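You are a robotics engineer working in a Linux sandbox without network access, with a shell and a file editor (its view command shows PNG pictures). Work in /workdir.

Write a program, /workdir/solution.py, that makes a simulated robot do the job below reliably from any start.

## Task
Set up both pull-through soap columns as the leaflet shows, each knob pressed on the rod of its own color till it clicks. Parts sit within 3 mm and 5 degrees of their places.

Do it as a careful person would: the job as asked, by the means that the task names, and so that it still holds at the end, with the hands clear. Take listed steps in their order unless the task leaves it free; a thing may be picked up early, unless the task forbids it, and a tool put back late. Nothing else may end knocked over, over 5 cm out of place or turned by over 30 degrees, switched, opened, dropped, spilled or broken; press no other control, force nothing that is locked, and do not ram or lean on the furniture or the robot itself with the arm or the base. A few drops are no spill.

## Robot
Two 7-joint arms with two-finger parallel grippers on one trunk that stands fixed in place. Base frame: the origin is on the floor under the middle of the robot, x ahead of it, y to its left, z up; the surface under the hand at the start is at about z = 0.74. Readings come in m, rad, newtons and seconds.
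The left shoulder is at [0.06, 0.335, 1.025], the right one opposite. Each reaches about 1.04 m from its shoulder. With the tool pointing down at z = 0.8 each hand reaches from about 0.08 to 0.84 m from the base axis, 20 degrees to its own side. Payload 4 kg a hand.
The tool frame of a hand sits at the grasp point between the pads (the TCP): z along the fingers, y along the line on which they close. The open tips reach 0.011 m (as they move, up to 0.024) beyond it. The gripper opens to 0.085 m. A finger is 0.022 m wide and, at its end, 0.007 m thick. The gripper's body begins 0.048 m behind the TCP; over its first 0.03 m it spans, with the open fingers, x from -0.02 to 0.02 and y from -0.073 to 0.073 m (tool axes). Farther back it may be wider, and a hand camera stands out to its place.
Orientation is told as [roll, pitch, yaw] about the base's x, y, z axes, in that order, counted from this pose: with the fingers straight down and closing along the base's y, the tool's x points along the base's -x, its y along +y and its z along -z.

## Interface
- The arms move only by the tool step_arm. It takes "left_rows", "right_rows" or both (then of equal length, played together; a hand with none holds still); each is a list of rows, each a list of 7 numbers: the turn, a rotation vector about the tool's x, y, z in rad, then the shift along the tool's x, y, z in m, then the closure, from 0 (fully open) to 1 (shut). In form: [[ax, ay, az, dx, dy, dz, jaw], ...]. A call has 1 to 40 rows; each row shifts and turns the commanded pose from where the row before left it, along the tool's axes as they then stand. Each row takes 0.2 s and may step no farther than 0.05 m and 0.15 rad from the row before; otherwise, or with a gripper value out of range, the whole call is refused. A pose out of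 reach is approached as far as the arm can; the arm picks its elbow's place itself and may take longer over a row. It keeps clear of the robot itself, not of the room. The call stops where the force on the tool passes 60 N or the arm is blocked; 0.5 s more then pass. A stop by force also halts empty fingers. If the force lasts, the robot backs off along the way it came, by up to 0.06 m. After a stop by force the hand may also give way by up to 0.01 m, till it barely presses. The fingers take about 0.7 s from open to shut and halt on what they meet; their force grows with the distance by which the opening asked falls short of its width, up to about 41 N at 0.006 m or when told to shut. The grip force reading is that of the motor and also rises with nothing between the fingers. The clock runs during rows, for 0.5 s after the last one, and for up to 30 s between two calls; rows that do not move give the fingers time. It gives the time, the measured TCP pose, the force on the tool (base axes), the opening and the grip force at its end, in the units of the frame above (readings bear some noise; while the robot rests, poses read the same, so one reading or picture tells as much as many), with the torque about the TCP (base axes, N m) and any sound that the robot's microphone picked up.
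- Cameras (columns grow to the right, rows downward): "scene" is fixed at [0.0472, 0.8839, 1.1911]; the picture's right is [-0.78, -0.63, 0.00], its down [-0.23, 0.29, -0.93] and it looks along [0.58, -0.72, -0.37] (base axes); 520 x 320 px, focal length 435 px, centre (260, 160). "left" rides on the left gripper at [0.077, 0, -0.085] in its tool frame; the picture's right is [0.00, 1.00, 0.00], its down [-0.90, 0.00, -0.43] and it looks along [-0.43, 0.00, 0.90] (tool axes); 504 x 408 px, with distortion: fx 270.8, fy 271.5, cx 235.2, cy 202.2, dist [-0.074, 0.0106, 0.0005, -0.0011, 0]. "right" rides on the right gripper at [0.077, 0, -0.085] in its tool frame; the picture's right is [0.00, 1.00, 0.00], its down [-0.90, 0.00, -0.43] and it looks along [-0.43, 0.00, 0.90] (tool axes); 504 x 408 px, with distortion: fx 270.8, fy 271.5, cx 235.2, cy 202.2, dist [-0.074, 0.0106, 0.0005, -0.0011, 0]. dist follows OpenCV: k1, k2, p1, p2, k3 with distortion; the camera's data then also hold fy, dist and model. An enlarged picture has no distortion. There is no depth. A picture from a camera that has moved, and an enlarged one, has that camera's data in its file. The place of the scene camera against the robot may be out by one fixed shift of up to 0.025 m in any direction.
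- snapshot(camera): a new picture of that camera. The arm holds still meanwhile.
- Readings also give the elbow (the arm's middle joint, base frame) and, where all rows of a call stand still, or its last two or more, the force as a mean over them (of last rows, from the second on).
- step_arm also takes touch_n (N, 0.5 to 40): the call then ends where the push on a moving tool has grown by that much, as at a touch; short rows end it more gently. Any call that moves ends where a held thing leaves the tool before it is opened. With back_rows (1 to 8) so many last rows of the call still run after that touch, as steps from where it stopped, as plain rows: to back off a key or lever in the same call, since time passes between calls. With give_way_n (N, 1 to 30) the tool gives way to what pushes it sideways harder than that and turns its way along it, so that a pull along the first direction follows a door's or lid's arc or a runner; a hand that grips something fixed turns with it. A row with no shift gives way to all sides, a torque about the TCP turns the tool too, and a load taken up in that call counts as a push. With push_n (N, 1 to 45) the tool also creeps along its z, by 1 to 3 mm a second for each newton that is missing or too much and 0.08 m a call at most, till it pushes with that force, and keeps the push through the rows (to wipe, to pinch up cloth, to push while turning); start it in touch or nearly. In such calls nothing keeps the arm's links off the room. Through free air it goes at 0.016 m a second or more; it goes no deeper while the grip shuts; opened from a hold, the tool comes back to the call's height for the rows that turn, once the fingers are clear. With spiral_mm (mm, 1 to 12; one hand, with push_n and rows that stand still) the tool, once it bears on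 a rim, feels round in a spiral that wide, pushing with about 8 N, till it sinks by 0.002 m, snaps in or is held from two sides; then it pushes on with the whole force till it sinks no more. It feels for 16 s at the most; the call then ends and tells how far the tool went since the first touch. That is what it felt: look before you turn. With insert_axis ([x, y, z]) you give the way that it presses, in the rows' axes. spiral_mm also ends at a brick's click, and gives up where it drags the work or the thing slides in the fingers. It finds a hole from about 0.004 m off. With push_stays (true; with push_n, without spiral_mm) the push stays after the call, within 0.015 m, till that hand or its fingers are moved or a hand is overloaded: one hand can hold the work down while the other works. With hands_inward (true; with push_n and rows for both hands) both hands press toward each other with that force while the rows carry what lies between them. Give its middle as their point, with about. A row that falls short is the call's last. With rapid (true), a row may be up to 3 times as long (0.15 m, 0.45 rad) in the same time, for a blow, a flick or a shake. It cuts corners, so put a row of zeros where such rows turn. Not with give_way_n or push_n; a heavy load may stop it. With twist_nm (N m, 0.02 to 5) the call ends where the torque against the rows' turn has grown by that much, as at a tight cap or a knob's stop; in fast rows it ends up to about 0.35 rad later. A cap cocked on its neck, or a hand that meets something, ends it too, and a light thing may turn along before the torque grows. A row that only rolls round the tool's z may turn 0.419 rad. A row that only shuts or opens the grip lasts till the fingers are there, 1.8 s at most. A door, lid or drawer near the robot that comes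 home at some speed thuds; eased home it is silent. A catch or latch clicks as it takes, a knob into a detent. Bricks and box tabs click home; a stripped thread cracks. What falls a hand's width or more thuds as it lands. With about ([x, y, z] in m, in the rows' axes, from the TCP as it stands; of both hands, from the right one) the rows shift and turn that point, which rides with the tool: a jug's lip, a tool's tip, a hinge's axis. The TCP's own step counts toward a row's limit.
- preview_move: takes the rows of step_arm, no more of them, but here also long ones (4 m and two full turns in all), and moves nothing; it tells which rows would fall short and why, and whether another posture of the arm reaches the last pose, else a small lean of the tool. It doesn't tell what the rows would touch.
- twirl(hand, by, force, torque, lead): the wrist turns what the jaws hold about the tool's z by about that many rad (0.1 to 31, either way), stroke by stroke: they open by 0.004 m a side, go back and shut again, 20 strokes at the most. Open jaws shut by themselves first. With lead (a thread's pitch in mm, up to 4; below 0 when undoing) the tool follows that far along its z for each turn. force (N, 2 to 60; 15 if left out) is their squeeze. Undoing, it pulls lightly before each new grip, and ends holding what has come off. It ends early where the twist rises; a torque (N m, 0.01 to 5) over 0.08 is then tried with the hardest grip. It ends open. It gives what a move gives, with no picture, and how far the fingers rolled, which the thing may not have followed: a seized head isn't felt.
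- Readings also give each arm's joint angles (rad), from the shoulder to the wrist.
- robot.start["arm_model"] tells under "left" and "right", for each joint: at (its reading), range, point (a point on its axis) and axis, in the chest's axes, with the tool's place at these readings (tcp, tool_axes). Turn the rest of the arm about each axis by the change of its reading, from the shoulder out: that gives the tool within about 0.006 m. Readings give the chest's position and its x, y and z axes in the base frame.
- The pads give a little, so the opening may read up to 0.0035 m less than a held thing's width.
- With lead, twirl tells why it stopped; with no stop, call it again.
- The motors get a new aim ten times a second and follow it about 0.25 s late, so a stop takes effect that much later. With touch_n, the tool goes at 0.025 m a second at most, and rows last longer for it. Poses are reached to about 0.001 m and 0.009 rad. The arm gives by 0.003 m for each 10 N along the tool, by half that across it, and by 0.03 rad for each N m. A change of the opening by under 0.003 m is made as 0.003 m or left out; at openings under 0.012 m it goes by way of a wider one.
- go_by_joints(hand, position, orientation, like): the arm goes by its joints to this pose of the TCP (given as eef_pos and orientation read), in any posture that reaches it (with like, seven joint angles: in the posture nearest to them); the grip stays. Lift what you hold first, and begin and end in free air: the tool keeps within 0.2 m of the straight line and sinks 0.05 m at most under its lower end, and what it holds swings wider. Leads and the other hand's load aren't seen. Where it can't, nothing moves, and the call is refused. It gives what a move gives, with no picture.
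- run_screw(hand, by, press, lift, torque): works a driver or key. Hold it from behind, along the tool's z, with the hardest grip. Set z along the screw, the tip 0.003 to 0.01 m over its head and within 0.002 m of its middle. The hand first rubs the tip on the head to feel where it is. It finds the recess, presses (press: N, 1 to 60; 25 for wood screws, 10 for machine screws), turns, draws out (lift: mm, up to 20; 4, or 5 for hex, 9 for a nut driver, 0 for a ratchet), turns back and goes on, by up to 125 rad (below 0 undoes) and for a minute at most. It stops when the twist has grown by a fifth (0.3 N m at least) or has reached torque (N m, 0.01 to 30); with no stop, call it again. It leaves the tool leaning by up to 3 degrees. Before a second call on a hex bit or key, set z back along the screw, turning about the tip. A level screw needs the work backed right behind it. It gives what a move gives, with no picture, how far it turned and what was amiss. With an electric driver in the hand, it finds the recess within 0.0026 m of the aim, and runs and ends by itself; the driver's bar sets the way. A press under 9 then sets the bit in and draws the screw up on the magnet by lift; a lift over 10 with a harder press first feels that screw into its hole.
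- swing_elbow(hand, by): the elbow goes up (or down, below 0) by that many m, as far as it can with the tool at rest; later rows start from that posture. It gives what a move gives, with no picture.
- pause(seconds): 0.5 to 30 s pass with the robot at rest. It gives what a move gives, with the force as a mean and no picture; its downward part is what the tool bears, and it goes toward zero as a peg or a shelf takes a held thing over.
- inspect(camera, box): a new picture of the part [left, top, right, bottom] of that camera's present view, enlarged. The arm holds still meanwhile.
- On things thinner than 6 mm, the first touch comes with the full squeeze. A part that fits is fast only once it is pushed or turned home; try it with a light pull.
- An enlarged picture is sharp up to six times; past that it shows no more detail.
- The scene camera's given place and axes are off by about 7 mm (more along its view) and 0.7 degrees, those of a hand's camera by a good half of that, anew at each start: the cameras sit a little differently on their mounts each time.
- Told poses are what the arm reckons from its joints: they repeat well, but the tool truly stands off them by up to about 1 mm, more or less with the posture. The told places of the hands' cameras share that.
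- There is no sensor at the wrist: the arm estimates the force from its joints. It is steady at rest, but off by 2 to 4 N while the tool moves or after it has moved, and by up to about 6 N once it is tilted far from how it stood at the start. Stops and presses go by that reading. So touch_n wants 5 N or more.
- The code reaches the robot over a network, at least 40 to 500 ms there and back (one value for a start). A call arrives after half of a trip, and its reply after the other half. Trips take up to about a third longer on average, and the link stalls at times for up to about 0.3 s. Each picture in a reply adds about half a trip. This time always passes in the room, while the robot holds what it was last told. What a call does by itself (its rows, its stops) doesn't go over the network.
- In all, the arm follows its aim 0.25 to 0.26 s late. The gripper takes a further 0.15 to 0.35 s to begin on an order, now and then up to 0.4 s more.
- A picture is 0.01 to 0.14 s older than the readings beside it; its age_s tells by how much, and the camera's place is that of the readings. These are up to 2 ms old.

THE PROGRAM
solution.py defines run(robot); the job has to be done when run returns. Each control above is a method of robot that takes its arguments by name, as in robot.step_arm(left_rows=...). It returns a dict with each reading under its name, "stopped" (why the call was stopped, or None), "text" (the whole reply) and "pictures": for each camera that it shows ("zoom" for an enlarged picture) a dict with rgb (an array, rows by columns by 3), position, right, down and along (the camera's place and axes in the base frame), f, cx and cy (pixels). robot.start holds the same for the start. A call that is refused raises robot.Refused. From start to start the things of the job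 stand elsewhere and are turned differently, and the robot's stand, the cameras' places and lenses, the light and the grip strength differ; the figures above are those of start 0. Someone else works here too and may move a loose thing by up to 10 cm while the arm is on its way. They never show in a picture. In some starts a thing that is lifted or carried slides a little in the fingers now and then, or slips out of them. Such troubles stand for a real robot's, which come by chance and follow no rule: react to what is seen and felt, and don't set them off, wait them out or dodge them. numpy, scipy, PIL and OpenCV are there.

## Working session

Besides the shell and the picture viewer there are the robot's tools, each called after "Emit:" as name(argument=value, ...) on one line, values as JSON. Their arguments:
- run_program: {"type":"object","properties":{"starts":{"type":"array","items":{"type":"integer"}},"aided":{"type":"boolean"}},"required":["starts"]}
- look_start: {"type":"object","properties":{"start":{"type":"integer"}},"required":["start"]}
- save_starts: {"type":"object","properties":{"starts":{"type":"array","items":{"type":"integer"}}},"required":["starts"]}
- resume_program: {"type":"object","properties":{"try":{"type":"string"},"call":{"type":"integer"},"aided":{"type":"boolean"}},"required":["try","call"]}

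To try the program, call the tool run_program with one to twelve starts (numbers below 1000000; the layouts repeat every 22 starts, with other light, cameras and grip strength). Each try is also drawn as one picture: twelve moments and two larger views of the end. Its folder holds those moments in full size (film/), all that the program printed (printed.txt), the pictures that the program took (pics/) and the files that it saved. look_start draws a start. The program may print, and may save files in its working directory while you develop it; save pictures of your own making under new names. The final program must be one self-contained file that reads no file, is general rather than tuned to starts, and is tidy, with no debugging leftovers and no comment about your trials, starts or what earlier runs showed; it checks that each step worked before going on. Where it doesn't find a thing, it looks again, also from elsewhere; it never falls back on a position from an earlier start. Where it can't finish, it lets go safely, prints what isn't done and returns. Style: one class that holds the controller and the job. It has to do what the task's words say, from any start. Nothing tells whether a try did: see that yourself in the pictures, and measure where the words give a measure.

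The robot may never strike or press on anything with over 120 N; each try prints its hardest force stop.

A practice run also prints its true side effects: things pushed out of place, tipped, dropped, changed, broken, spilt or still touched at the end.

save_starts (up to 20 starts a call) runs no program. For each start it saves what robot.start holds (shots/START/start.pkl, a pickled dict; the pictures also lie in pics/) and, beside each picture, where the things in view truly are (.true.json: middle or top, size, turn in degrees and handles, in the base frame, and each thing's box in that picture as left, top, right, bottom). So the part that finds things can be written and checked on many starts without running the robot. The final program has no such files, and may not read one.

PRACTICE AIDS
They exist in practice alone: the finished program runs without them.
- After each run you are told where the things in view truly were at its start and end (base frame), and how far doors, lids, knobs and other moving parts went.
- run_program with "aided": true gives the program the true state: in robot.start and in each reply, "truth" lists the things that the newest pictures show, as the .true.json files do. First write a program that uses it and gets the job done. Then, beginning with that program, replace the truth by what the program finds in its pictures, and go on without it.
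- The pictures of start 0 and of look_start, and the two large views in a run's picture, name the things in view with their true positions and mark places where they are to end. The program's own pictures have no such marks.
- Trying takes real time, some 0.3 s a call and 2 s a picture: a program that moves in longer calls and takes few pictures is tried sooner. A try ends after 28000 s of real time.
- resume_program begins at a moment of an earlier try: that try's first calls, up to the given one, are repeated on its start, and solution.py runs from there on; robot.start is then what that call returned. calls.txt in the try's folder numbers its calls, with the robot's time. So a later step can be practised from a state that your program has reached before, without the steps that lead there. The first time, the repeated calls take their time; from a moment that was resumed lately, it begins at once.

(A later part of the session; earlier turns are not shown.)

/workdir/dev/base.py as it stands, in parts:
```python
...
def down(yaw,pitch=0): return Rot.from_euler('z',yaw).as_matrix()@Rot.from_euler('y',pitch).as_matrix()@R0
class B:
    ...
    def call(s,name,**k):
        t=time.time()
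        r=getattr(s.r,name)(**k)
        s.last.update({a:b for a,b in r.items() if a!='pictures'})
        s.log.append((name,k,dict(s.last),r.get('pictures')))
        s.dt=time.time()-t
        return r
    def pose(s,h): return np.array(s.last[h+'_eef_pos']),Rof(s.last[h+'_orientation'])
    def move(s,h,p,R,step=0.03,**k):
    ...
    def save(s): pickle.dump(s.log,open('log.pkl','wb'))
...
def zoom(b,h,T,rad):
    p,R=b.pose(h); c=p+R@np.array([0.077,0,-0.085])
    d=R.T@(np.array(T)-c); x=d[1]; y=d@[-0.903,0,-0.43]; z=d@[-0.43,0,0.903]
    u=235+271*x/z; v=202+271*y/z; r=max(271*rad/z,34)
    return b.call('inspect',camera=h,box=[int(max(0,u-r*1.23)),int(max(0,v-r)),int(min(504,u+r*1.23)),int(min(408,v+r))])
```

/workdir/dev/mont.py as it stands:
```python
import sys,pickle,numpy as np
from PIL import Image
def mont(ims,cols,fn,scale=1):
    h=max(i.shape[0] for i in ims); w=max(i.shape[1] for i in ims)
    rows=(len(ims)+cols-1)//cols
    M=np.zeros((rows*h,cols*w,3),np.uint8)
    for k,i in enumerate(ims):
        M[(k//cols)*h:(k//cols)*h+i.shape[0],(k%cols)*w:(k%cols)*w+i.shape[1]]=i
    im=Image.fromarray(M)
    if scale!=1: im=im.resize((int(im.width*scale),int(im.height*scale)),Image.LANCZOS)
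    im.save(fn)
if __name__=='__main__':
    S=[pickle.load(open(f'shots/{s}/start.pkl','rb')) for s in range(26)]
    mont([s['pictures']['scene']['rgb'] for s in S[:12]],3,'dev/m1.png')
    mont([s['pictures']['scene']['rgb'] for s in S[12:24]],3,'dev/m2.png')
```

```bash
cd /workdir; cut -c1-420 runs/006_start15/printed.txt | grep -v '^left\|^chest'; python3 - <<'E'
import sys,glob,pickle; sys.path.insert(0,'dev')
from mont import *
L=pickle.load(open('runs/006_start15/log.pkl','rb'))
P=[l[3]['zoom']['rgb'] for l in L if l[0]=='inspect']
mont([P[i] for i in [0,1,3,5,7,2,9,10,11]],3,'dev/m.png')
E
```

```text
move left 10 err [-0.3  0.4  0.4] [-2.7 -4.2  2. ] None [] 3.18 2.6 [-0.703, 0.084, -0.178, 1.761, 0.01, 1.295, 2.662] [2.6, -0.8, -1.9]
0.90 times; it has an f, cx and cy of its own {'position': array([ 0.4407, -0.2581,  1.089 ]), 'right': array([-6.0e-04,  1.0e+00,  2.3e-03]), 'down': array([ 9.017e-01, -5.000e-04,  4.325e-01]), 'along': array([ 0.4325,  0.0024, -0.9017]), 'f': 242.8, 'cx': 232.2, 'cy': 202.7, 'age_s': 0.054}
move right 7 err [-0.4 -0.7 -0.2] [2. 2. 2.] None [] 2.52 4.9 [-0.459, 0.88, -0.822, 1.126, 0.611, 1.374, 2.861] [-0.7, 0.0, 2.7]
move right 12 err [-34.4  57.    9. ] [ -106.9   113.2 -1104. ] None [] 3.02 7.6 [-0.567, 1.45, -2.059, 1.091, 1.656, 1.998, 3.061] [-0.7, -0.2, -1.2]
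move right 20 err [-64.3 -24.9  -7.7] [  197.5    98.3 -2674.2] None [] 1.0 9.1 [-0.567, 1.45, -2.056, 1.093, 1.656, 1.998, 3.06] [-0.6, 0.1, -0.9]
move right 15 err [ 0.8 -0.4 -0.1] [-3.   2.   0.8] None [] 4.8 13.4 [-0.225, 1.21, -1.398, 0.864, 1.351, 1.799, 0.958] [0.6, 1.4, -0.1]
move right 12 err [-0.8  0.8 -1.5] [-0. -3. -7.] None [] 2.83 16.9 [-0.101, 1.028, -1.377, 1.213, 1.002, 1.595, -1.075] [-2.3, 0.2, 1.2]
0 0.0852 0.0 17.8
0.3 0.0592 0.0 19.2
0.7 0.0252 0.1 20.9
0.9 0.0085 0.0 22.4
1 0.0 23.8 23.8
0 [0. 0. 0.] [-0.003, 0.002, 3.136] 25.8
0 [0. 0. 0.] [-0.003, 0.002, 3.136] 26.7
0.0003 [ 0.9 -0.4 -0.3] [-0.003, 0.002, 3.136] 27.5
0.0003 [-0.2  0.2  1.2] [-0.003, 0.002, 3.136] 28.4
0.0003 [ 0.  -0.  -0.1] [-0.003, 0.002, 3.136] 29.2
-0.0003 [0. 0. 0.] [-0.003, 0.002, 3.136] 30.1
-0.0003 [0. 0. 0.] [-0.003, 0.002, 3.136] 30.9
-0.0003 [0. 0. 0.] [-0.003, 0.002, 3.136] 31.8
0.001 [0. 0. 0.] [-0.003, 0.002, 3.136] 32.7
-0.001 [0. 0. 0.] [-0.003, 0.002, 3.136] 33.5
0.02 [20.   0.3 -0.2] [-0.003, 0.0, 3.136] 34.4
0 [ 0.   0.2 -0. ] [-0.003, 0.002, 3.136] 35.2
0 [0. 0. 0.] [-0.003, 0.002, 3.136] 36.1
-0.02 [-20.5  -0.4  -0.4] [-0.003, 0.003, 3.136] 37.0
0 [-0.  -0.1  0.9] [-0.003, 0.002, 3.136] 37.8
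clock: 37.8
right_eef_pos: [0.5644, -0.0993, 0.9514]
right_orientation: [-0.003, 0.002, 3.136]
right_wrist_force: [-1.1, 0.1, -0.1]
right_mean force: [-1.14, 0.1, -0.06]
right_wrist_torque: [0.05, -0.01, -0.03]
right_width: 0.0852
right_grasp_force: 0.0
right_joint angles: [-0.101, 1.031, -1.379, 1.21, 1.002, 1.597, -1.068]
right_elbow: [0.4151, -0.3772, 1.246]
right joints allow a turn about the tool's z of: [3.142, -4.189]
{'stopped': None, 'text': 'right hand would fall short: row 1, 2 (row 1: joint 4 at its end (1 is at the shoulder); short by 0.346 m and 0.0 rad; no clear posture reaches the last pose from here)', 'right hand would fall short': 'row 1, 2 (row 1: joint 4 at its end (1 is at the shoulder); short by 0.346 m and 0.0 rad; no clear posture reaches the last pose from here)', 'truth': [{'name': 'column stand', 'centre': [0.
{'stopped': None, 'text': 'every row is in reach', 'every row is in reach': '', 'truth': [{'name': 'column stand', 'centre': [0.584, 0.021, 0.777], 'size': [0.24, 0.104, 0.075], 'yaw': -164.0, 'tilt': 0, 'foot_top_z': [0.74, 0.815]}, {'name': 'double ring yoke', 'centre': [0.716, 0.34, 0.75], 'size': [0.196, 0.068, 0.009], 'yaw': 6.0, 'tilt': 3, 'foot_top_z': [0.74, 0.76]}, {'name': 'end cup', 'centre': [0.415, 0.292
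{'stopped': None, 'text': 'right hand would fall short: row 3 (row 3: joint 6, 7 at its end (1 is at the shoulder); short by 0.001 m and 0.785 rad; another posture of the arm reaches the last pose)', 'right hand would fall short': 'row 3 (row 3: joint 6, 7 at its end (1 is at the shoulder); short by 0.001 m and 0.785 rad; another posture of the arm reaches the last pose)', 'truth': [{'name': 'column stand', 'centre':
```

View /workdir/dev/m.png

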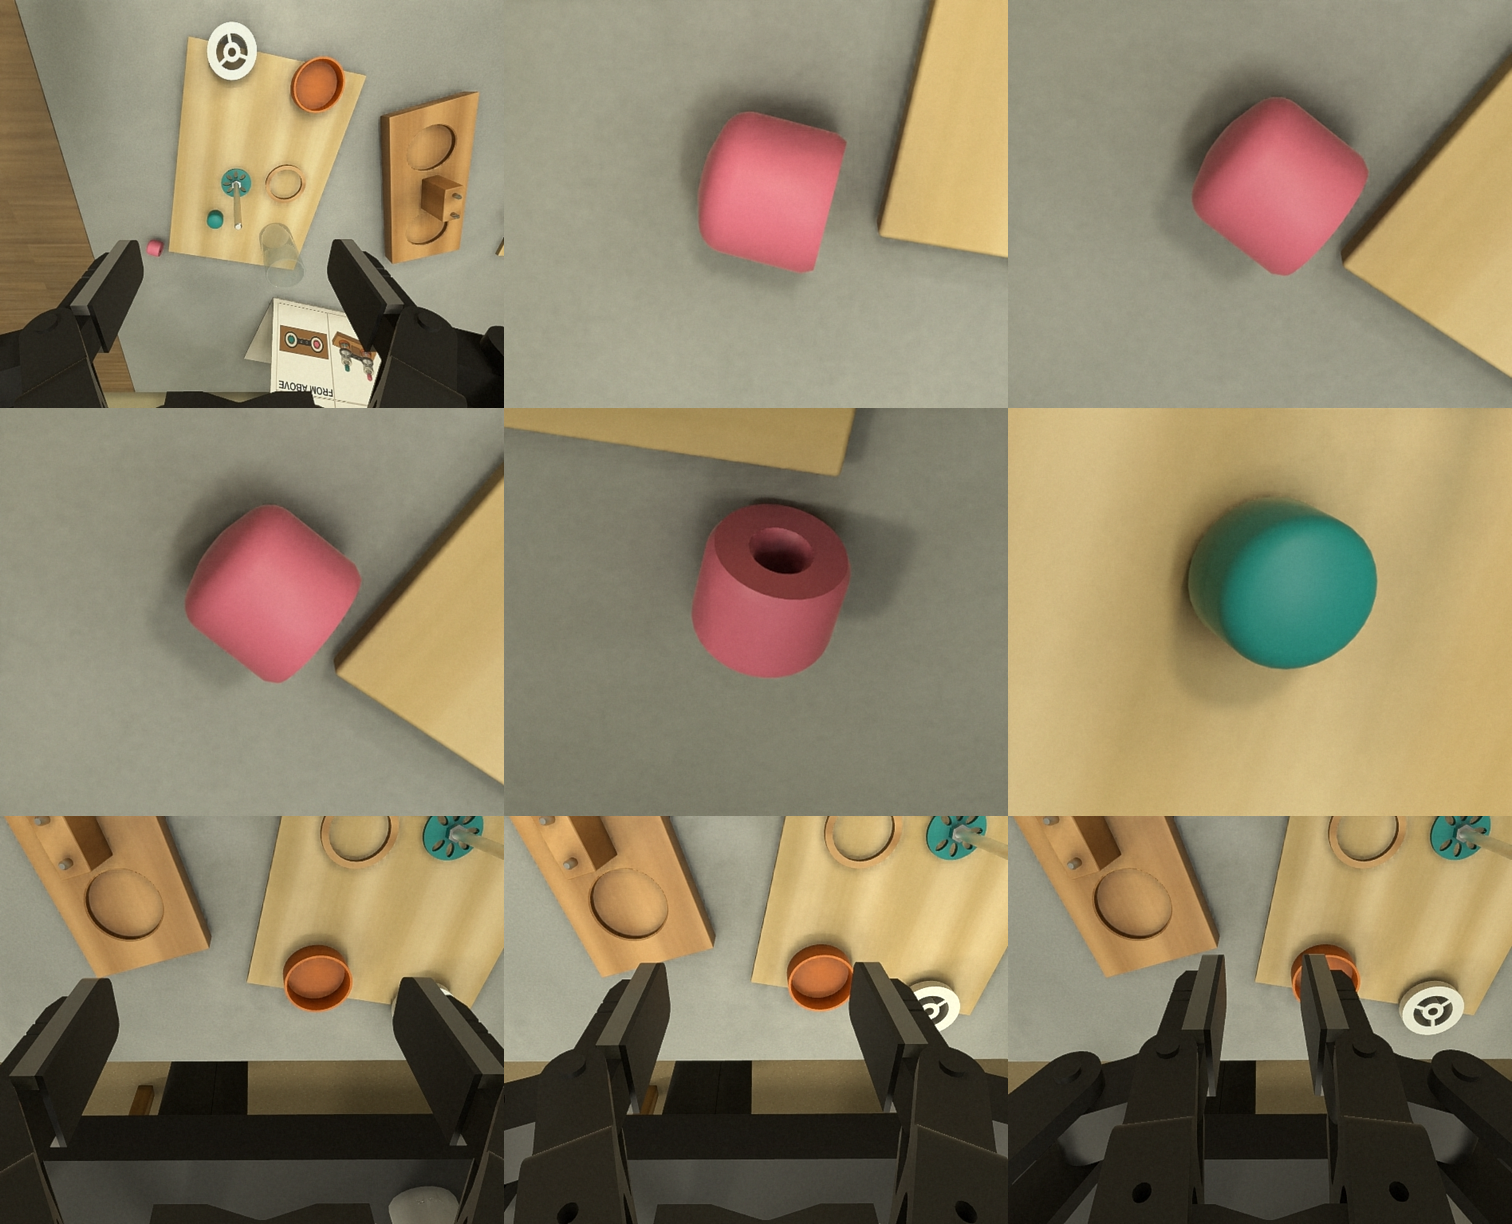

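```bash
cd /workdir; cat dev/base.py > solution.py; cat >> solution.py <<'E'
def run(robot):
    b=B(robot); h='left'
    b.move('right',[0.35,-0.5,1.05],down(-1.0))
    b.move(h,[0.52,0.28,0.93],down(1.57))
    def go(rows,**k):
        p0,R0_=b.pose(h); c=b.last['clock']
        r=b.call('step_arm',left_rows=rows,**k); p1,R1=b.pose(h)
        print(np.round(np.sum(rows,0)[:6]*1000,1),'->',(Rot.from_matrix(R0_.T@R1).as_rotvec()*1000).round(0),(R0_.T@(p1-p0)*1000).round(1),'abs',(R00.T@(p1-p00)*1000).round(1),round(r['clock']-c,1),round(b.dt,1),r['stopped'],r['left_wrist_force'],r['left_width'],r['left_grasp_force'])
        return r
    p00,R00=b.pose(h)
    for i in range(8): go([[0,0,0,0.0004,0,0,0]])
    for i in range(4): go([[0,0,0,0,0.001,0,0]])
    for i in range(2):
        go([[0,0,0,0,0,0.004,0]]*5); go([[0,0,0,0,0,-0.004,0]]*5)
    go([[0,0,0,0.0002,0,0.004,0]]*5); go([[0,0,0,0,0,-0.004,0]]*5)
    go([[0,0,0,0,0,0.004,0]]*5+[[0]*7]*5); go([[0,0,0,0,0,-0.004,0]]*5+[[0]*7]*5)
    for i in range(4): go([[0.004,0,0,0,0,0,0]])
    # guide at 0.394,0.355
    b.move(h,[0.394,0.355,0.90],down(3.14)); b.jaw[h]=0.15
    b.move(h,[0.394,0.355,0.80],down(3.14))
    p00,R00=b.pose(h)
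    go([[0,0,0,0,0,0.005,0.15]]*6,touch_n=8)
    r=go([[0,0,0,0,0,0,1]]); print(r['text'])
    go([[0,0,0,0,0,-0.01,1]]*5)
    b.call('inspect',camera=h,box=[110,170,360,400])
    r=go([[0,0,0,0,0,0.005,1]]*12,touch_n=8); print(r['text'][:300])
    r=go([[0,0,0,0,0,0,1]]*3)
    r=go([[0,0,0,0,0,0,1]]*8,push_n=15); print(r['text'][:300])
    r=go([[0,0,0,0,0,0,1]]*3)
    go([[0,0,0,0,0,-0.01,1]]*14)
    r=b.move(h,[0.45,0.10,1.0],down(3.14-1.57,0)) if 0 else None
    b.jaw[h]=1
    b.move(h,[0.45,0.25,1.0],down(1.57,0))
    b.move(h,[0.45,0.05,1.0],down(1.57,1.2))
    b.move('right',[0.45,-0.17,1.0],down(-1.57,0))
    b.move('right',[0.45,-0.1,0.95],down(-1.57,-1.2)); zoom(b,'right',[0.45,0.035,0.995],0.04)
    b.call('inspect',camera='right',box=[0,0,504,408])
    b.call('inspect',camera='scene',box=[200,20,400,150])
    b.save()
E
```

```text
(no output)
```

Emit:
run_program(starts=[3])

```text
start 3: the program ran to its end; ended at 67 s after 44 calls; force stops 0; side effects: pt guide0 is still touched; picture: runs/007_start3/film.png
truly, at the start (base frame, m): column stand middle [0.593, -0.04, 0.777], turned -2.0 degrees; double ring yoke middle [0.688, 0.313, 0.75], turned 96.0 degrees; end cup middle [0.418, 0.141, 0.755], turned 67.0 degrees; column tube middle [0.482, 0.371, 0.791], turned -101.0 degrees; pink disc rod middle [0.515, 0.18, 0.809], turned 103.0 degrees; spoked rod guide middle [0.394, 0.355, 0.753], turned 37.0 degrees; end cup middle [0.39, -0.268, 0.755], turned 151.0 degrees; column tube middle [0.697, -0.275, 0.791], turned 155.0 degrees; teal disc rod middle [0.454, -0.387, 0.809], turned 46.0 degrees; spoked rod guide middle [0.645, -0.369, 0.753], turned -86.0 degrees; pink knob middle [0.518, -0.413, 0.757], turned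 -59.0 degrees; teal knob middle [0.622, -0.215, 0.757], turned -46.0 degrees; right column parts board middle [0.554, -0.304, 0.746], turned -86.0 degrees; left column parts board middle [0.534, 0.293, 0.746], turned -74.0 degrees
truly, at the end (base frame, m): column stand middle [0.593, -0.04, 0.777], turned -2.0 degrees; double ring yoke middle [0.688, 0.313, 0.75], turned 96.0 degrees; end cup middle [0.418, 0.141, 0.755], turned 67.0 degrees; column tube middle [0.482, 0.371, 0.791], turned -101.0 degrees; pink disc rod middle [0.515, 0.18, 0.809], turned 103.0 degrees; spoked rod guide middle [0.45, 0.037, 0.994], turned -25.0 degrees; end cup middle [0.39, -0.268, 0.755], turned 151.0 degrees; column tube middle [0.697, -0.275, 0.791], turned 155.0 degrees; teal disc rod middle [0.454, -0.387, 0.809], turned 46.0 degrees; spoked rod guide middle [0.645, -0.369, 0.753], turned -86.0 degrees; pink knob middle [0.518, -0.413, 0.757], turned -59.0 degrees; teal knob middle [0.622, -0.215, 0.757], turned -46.0 degrees; right column parts board middle [0.554, -0.304, 0.746], turned -86.0 degrees; left column parts board middle [0.535, 0.293, 0.746], turned -74.0 degrees
0.002, -0.003, -0.998]
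right_wrist_force: [-1.0, 0.3, -0.8]
right_mean force: [-0.93, 0.24, -0.75]
right_wrist_torque: [-0.1, 0.12, -0.12]
right_width: 0.0852
right_grasp_force: 0.1
right_joint angles: [-1.553, 0.253, -1.255, 1.74, 0.253, 1.326, 2.389]
right_elbow: [0.0521, -0.43, 1.4341]
left joints allow a turn about the tool's z of: [4.189, -4.363]
chest position: [0.0, 0.0, 1.0248]
chest axes: [[1.0, 0.0, 0.0], [0.0, 1.0, 0.0], [0.0, 0.0, 1.0]]
[  0.   0.   0.   0.   0. -50.] -> [0. 0. 0.] [  0.3  -0.5 -50. ] abs [  0.1  -0.5 -20.2] 1.6 4.8 None [-0.7, 0.0, 0.3] 0.0556 38.4
[ 0.  0.  0.  0.  0. 60.] -> [0. 0. 0.] [-0.1  0.6 50.3] abs [ 0.1  0.1 30.1] 3.2 7.7 stopped in row 12 (left hand): the force on the tool changed by as much as was asked; the commanded pose now lies on the row's line, as far along as the tool got [-1.7, -0.9, 4.0] 0.0556 37.8
clock: 47.2
left_eef_pos: [0.3933, 0.3551, 0.7694]
left_orientation: [-0.005, -0.002, -3.14]
left_wrist_force: [-1.7, -0.9, 4.0]
left_wrist_torque: [0.09, -0.42, 0.1]
left_width: 0.0556
left_grasp_force: 37.8
left_joint angles: [-0.052, 0.583, 0.03, 2.225, -0.033, 0.335, 0.108]
left_elbow: [0.291, 0
[0 0 0 0 0 0] -> [0. 0. 0.] [0. 0. 0.] abs [ 0.1  0.1 30.1] 1.3 3.0 None [-1.5, -1.2, 3.1] 0.0556 37.6
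[0 0 0 0 0 0] -> [-5.  2. -0.] [ 0.1 -0.1  0.2] abs [ 0.2 -0.  30.3] 2.2 6.3 None [-3.6, -0.4, 15.6] 0.0556 37.8
clock: 50.7
left_eef_pos: [0.3934, 0.3552, 0.7692]
left_orientation: [0.0, 0.0, -3.14]
left_wrist_force: [-3.6, -0.4, 15.6]
left_mean force: [-3.58, -0.6, 14.1]
left_wrist_torque: [-0.04, -0.36, 0.08]
left_width: 0.0556
left_grasp_force: 37.8
left_joint angles: [-0.065, 0.583, 0.021, 2.227, -0.035, 
[0 0 0 0 0 0] -> [0. 0. 0.] [0.1 0.  0. ] abs [ 0.3 -0.  30.3] 1.2 3.3 None [-3.6, -0.5, 15.6] 0.0556 38.4
[   0.    0.    0.    0.    0. -140.] -> [ 7. -9.  0.] [   0.4    0.6 -136. ] abs [ 3.000e-01 -1.000e-01 -1.057e+02] 3.5 7.7 None [-0.5, -0.7, 1.4] 0.0556 37.5
move left 12 err [ 0.   0.4 -0.1] [-2.  4.  3.] None [] 6.22 58.4 [-0.04, 0.281, -0.305, 1.698, 0.087, 1.178, 1.281] [-1.1, 1.0, 1.1]
move left 9 err [-0.4  0.2  0.8] [ -4.2 -11.8  -0.2] None [] 4.8 60.9 [-0.524, 0.702, -0.724, 2.012, -1.126, 0.867, 2.426] [0.9, 1.1, 2.6]
move right 12 err [ 0.6 -0.5 -1. ] [-2.  0. -3.] None [] 5.4 63.9 [-0.232, 0.464, -0.92, 1.614, 0.386, 1.258, 0.813] [-0.4, 0.0, -0.2]
move right 9 err [  0.2 -24.   20.1] [424.   -8.6  -0.7] None [] 3.37 65.9 [0.543, 0.843, -0.578, 1.241, 0.778, 1.894, 0.421] [-1.5, -4.2, 5.2]
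```

```bash
cd /workdir; grep -e '->' runs/007_start3/printed.txt | head -27 | cut -c1-200; sed -n '/^clock/,+1p' runs/007_start3/printed.txt | head -3; python3 - <<'E'
import sys,glob,pickle; sys.path.insert(0,'dev')
from mont import *
L=pickle.load(open('runs/007_start3/log.pkl','rb'))
P=[l[3]['zoom']['rgb'] for l in L if l[0]=='inspect']
mont(P,2,'dev/m.png')
E
```

```text
[0.  0.  0.  0.4 0.  0. ] -> [ 3. -2. -1.] [ 0.1 -0.1 -0.7] abs [ 0.1 -0.1 -0.7] 0.8 1.5 None [-0.6, -1.1, 2.3] 0.0852 0.0
[0.  0.  0.  0.4 0.  0. ] -> [0. 0. 0.] [ 1.4 -0.2 -0.1] abs [ 1.5 -0.3 -0.8] 0.8 1.3 None [-0.5, -0.6, 1.3] 0.0852 0.0
[0.  0.  0.  0.4 0.  0. ] -> [0. 0. 0.] [-0.1 -0.   0.1] abs [ 1.4 -0.3 -0.7] 0.9 1.3 None [-0.6, -1.0, 1.2] 0.0852 0.1
[0.  0.  0.  0.4 0.  0. ] -> [ 2. -0. -0.] [ 0.7 -0.2 -0.2] abs [ 2.1 -0.5 -0.9] 0.8 1.2 None [-1.0, -0.9, 1.3] 0.0852 0.1
[0.  0.  0.  0.4 0.  0. ] -> [-2.  0.  0.] [0.  0.  0.3] abs [ 2.1 -0.5 -0.6] 0.8 1.1 None [-1.2, -0.8, 1.6] 0.0852 0.0
[0.  0.  0.  0.4 0.  0. ] -> [0. 0. 0.] [-0.  -0.  -0.1] abs [ 2.1 -0.5 -0.7] 0.8 0.9 None [-1.1, -0.6, 1.5] 0.0852 0.1
[0.  0.  0.  0.4 0.  0. ] -> [0. 0. 2.] [1.6 0.8 0.1] abs [ 3.7  0.3 -0.6] 0.9 1.0 None [-1.0, -0.6, 1.9] 0.0852 0.1
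[0.  0.  0.  0.4 0.  0. ] -> [-0. -0. -2.] [-0.1 -0.1 -0.1] abs [ 3.6  0.2 -0.7] 0.8 1.6 None [-1.2, -0.5, 1.7] 0.0852 0.0
[0. 0. 0. 0. 1. 0.] -> [0. 0. 0.] [0.  0.1 0.1] abs [ 3.6  0.3 -0.6] 0.8 1.1 None [-0.9, -0.7, 1.8] 0.0852 0.0
[0. 0. 0. 0. 1. 0.] -> [0. 0. 0.] [0.3 1.4 0.2] abs [ 3.9  1.7 -0.4] 0.9 1.0 None [0.1, -0.8, 1.7] 0.0852 0.0
[0. 0. 0. 0. 1. 0.] -> [ 2. -0. -0.] [ 0.3  1.1 -0.4] abs [ 4.2  2.8 -0.8] 0.8 0.9 None [0.6, -0.8, 1.3] 0.0852 0.1
[0. 0. 0. 0. 1. 0.] -> [0. 0. 0.] [-0.7  1.1 -0. ] abs [ 3.5  3.9 -0.8] 0.9 0.8 None [0.1, -0.6, 1.6] 0.0852 0.1
[ 0.  0.  0.  0.  0. 20.] -> [-2.  0.  0.] [ 0.2  0.2 20.4] abs [ 3.6  4.  19.6] 1.6 1.7 None [0.8, 0.4, 1.7] 0.0852 0.1
[  0.   0.   0.   0.   0. -20.] -> [ 2.  2. -0.] [ -0.1  -0.  -20.2] abs [ 3.6  4.  -0.6] 1.6 2.2 None [-0.6, -0.3, 0.7] 0.0852 0.1
[ 0.  0.  0.  0.  0. 20.] -> [-2. -2.  0.] [ 0.   0.1 20.4] abs [ 3.6  4.  19.8] 1.6 1.5 None [-0.3, -0.7, 2.1] 0.0852 0.1
[  0.   0.   0.   0.   0. -20.] -> [ 2.  2. -0.] [ -0.4  -0.6 -20.4] abs [ 3.3  3.4 -0.6] 1.7 1.5 None [-0.4, 0.4, 0.4] 0.0852 0.1
[ 0.  0.  0.  1.  0. 20.] -> [-2. -2.  0.] [ 0.8  0.5 20. ] abs [ 4.1  3.8 19.4] 1.6 1.7 None [-0.5, 0.2, 1.6] 0.0852 0.2
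[  0.   0.   0.   0.   0. -20.] -> [ 2.  2. -0.] [  0.5  -0.1 -19.9] abs [ 4.7  3.7 -0.5] 1.6 2.0 None [-1.8, 0.0, 0.7] 0.0852 0.1
[ 0.  0.  0.  0.  0. 20.] -> [-2. -2.  0.] [ 0.2  0.3 20.4] abs [ 4.9  3.9 19.9] 2.7 3.0 None [-1.6, -1.6, 2.5] 0.0852 0.1
[  0.   0.   0.   0.   0. -20.] -> [0. 0. 0.] [ -0.7  -0.  -20.4] abs [ 4.3  3.9 -0.5] 2.6 2.7 None [-1.5, -0.6, 0.2] 0.0852 0.0
[4. 0. 0. 0. 0. 0.] -> [0. 0. 0.] [0. 0. 0.] abs [ 4.3  3.9 -0.5] 0.8 1.2 None [-1.7, -0.7, 0.1] 0.0852 0.0
[4. 0. 0. 0. 0. 0.] -> [0. 0. 0.] [-0.  -0.  -0.1] abs [ 4.3  3.9 -0.6] 0.9 1.2 None [-1.5, -0.8, -0.1] 0.0852 0.2
[4. 0. 0. 0. 0. 0.] -> [11.  8. -0.] [-0.   0.3  0.1] abs [ 4.3  4.2 -0.5] 0.8 0.9 None [-1.3, -0.5, 1.2] 0.0852 0.1
[4. 0. 0. 0. 0. 0.] -> [2. 0. 1.] [-0.1 -0.2 -0.1] abs [ 4.2  4.  -0.6] 0.8 0.9 None [-1.2, -0.5, 1.2] 0.0852 0.0
[ 0.  0.  0.  0.  0. 30.] -> [-0.  1. -0.] [-0.2 -0.  30.2] abs [-0.2 -0.  30.2] 1.8 2.7 None [-1.4, 0.1, 2.8] 0.0724 0.1
[0 0 0 0 0 0] -> [0. 0. 0.] [ 0.1  0.1 -0.4] abs [-0.1  0.  29.8] 2.1 3.8 None [-1.3, 0.6, 2.4] 0.0556 38.3
[  0.   0.   0.   0.   0. -50.] -> [0. 0. 0.] [  0.3  -0.5 -50. ] abs [  0.1  -0.5 -20.2] 1.6 4.8 None [-0.7, 0.0, 0.3] 0.0556 38.4
clock: 42.4
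left_eef_pos: [0.3931, 0.3551, 0.7697]
clock: 47.2
```

View /workdir/dev/m.png

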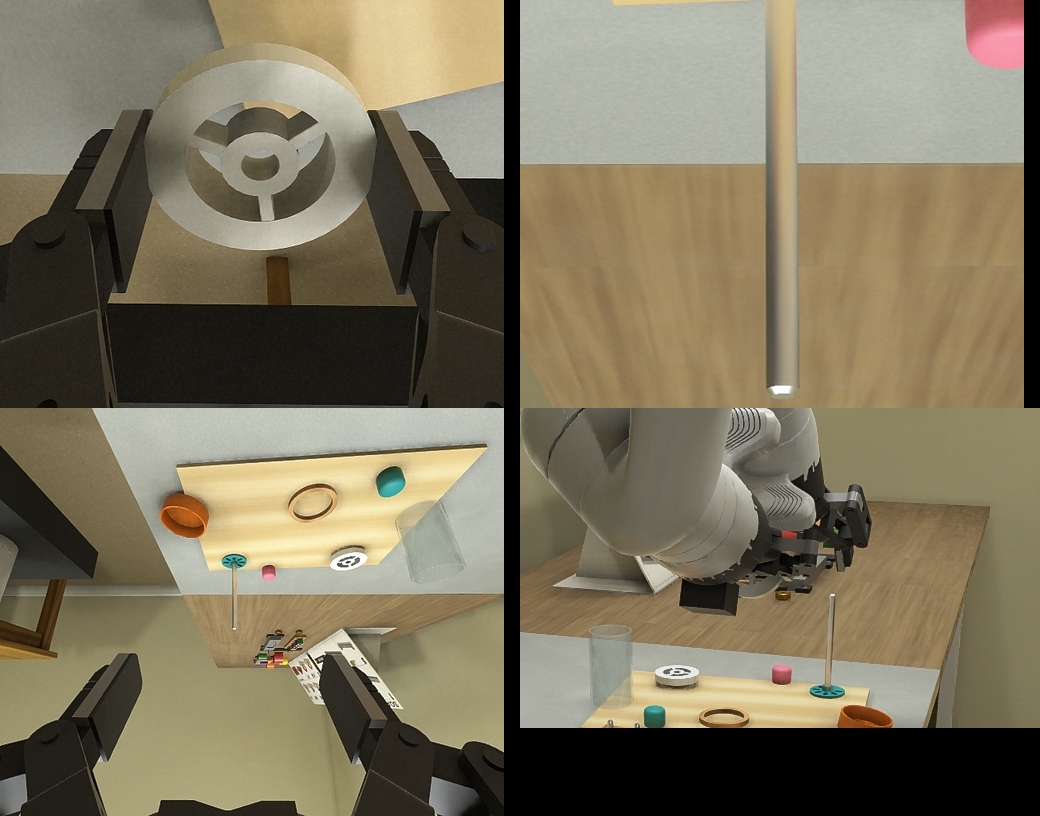

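```bash
cd /workdir; cat > solution.py <<'E'
import numpy as np, pickle, time
from scipy.spatial.transform import Rotation as Rot
R0=np.diag([-1.,1,-1])
def tool(p,yaw,tilt=(0,0)):
    T=np.eye(4); T[:3,3]=p; T[:3,:3]=Rot.from_rotvec([*tilt,0]).as_matrix()@Rot.from_euler('z',yaw).as_matrix()@R0; return T
def run(robot):
    t0=time.time(); log=[]; last=dict(robot.start)
    S={'left':1,'right':-1}; cur={h:np.array([*last[h+'_eef_pos'],0,0,0.]) for h in S}
    def call(name,tag=None,**k):
        r=getattr(robot,name)(**k); last.update({a:b for a,b in r.items() if a!='pictures'}); log.append((name,k,dict(last),r.get('pictures'),tag)); return r
    def mv(**goal):
        n=max(int(max(np.linalg.norm((np.array(g)-cur[h])[:3])/0.045,np.linalg.norm((np.array(g)-cur[h])[3:])/0.14))+1 for h,g in goal.items())
        rows={}
        for h,g in goal.items():
            Q=[cur[h]+(np.array(g)-cur[h])*i/n for i in range(n+1)]; T=[tool(q[:3],q[3],q[4:]) for q in Q]
            D=[np.linalg.inv(a)@b for a,b in zip(T,T[1:])]
            rows[h+'_rows']=[[*map(float,Rot.from_matrix(d[:3,:3]).as_rotvec()),*map(float,d[:3,3]),0.] for d in D]; cur[h]=np.array(g,float)
        r=call('step_arm',**rows)
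        for h in goal: print(h,np.round((last[h+'_eef_pos']-cur[h][:3])*1000,1),last[h+'_joint angles'],r['stopped'],last['clock'])
    def shots(h):
        for b in ([0,0,504,408],[0,20,290,255],[190,20,480,255]): call('inspect','survey',camera=h,box=b)
    mv(left=[0.40,0.25,1.03,0.15,0,0],right=[0.40,-0.25,1.03,-0.15,0,0]); shots('left'); shots('right')
    call('inspect','scene',camera='scene',box=[0,0,520,320])
    mv(left=[0.60,0.25,1.03,0.15,0,0],right=[0.60,-0.25,1.03,-0.15,0,0]); shots('left'); shots('right')
    C=np.array([t['centre'] for t in robot.start['truth'] if 'stand' in t['name']][0]); C[2]=0.77
    for h,s in S.items():
        o='right' if h=='left' else 'left'
        mv(**{o:[0.35,-0.45*s,1.05,-s*0.8,0,0]})
        az=np.arctan2(C[1]-0.335*s,C[0]-0.06)
        for rel,out,side in [(0.4,0.0,0),(1.8,0.3,0.0),(3.3,0.45,0),(4.7,0.15,0.25)]:
            yaw=az+s*rel; tilt=out*np.array([np.sin(az),-np.cos(az)])+s*side*np.array([np.cos(az),np.sin(az)])
            R=tool([0,0,0],yaw,tilt)[:3,:3]; p=C-R@(np.array([-0.43,0,0.903])*0.29+[0.077,0,-0.085])
            mv(**{h:[*p,yaw,*tilt]}); call('inspect','calib',camera=h,box=[85,80,385,323])
    pickle.dump(log,open('log.pkl','wb')); print('real',time.time()-t0)
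E
```

```text
(no output)
```

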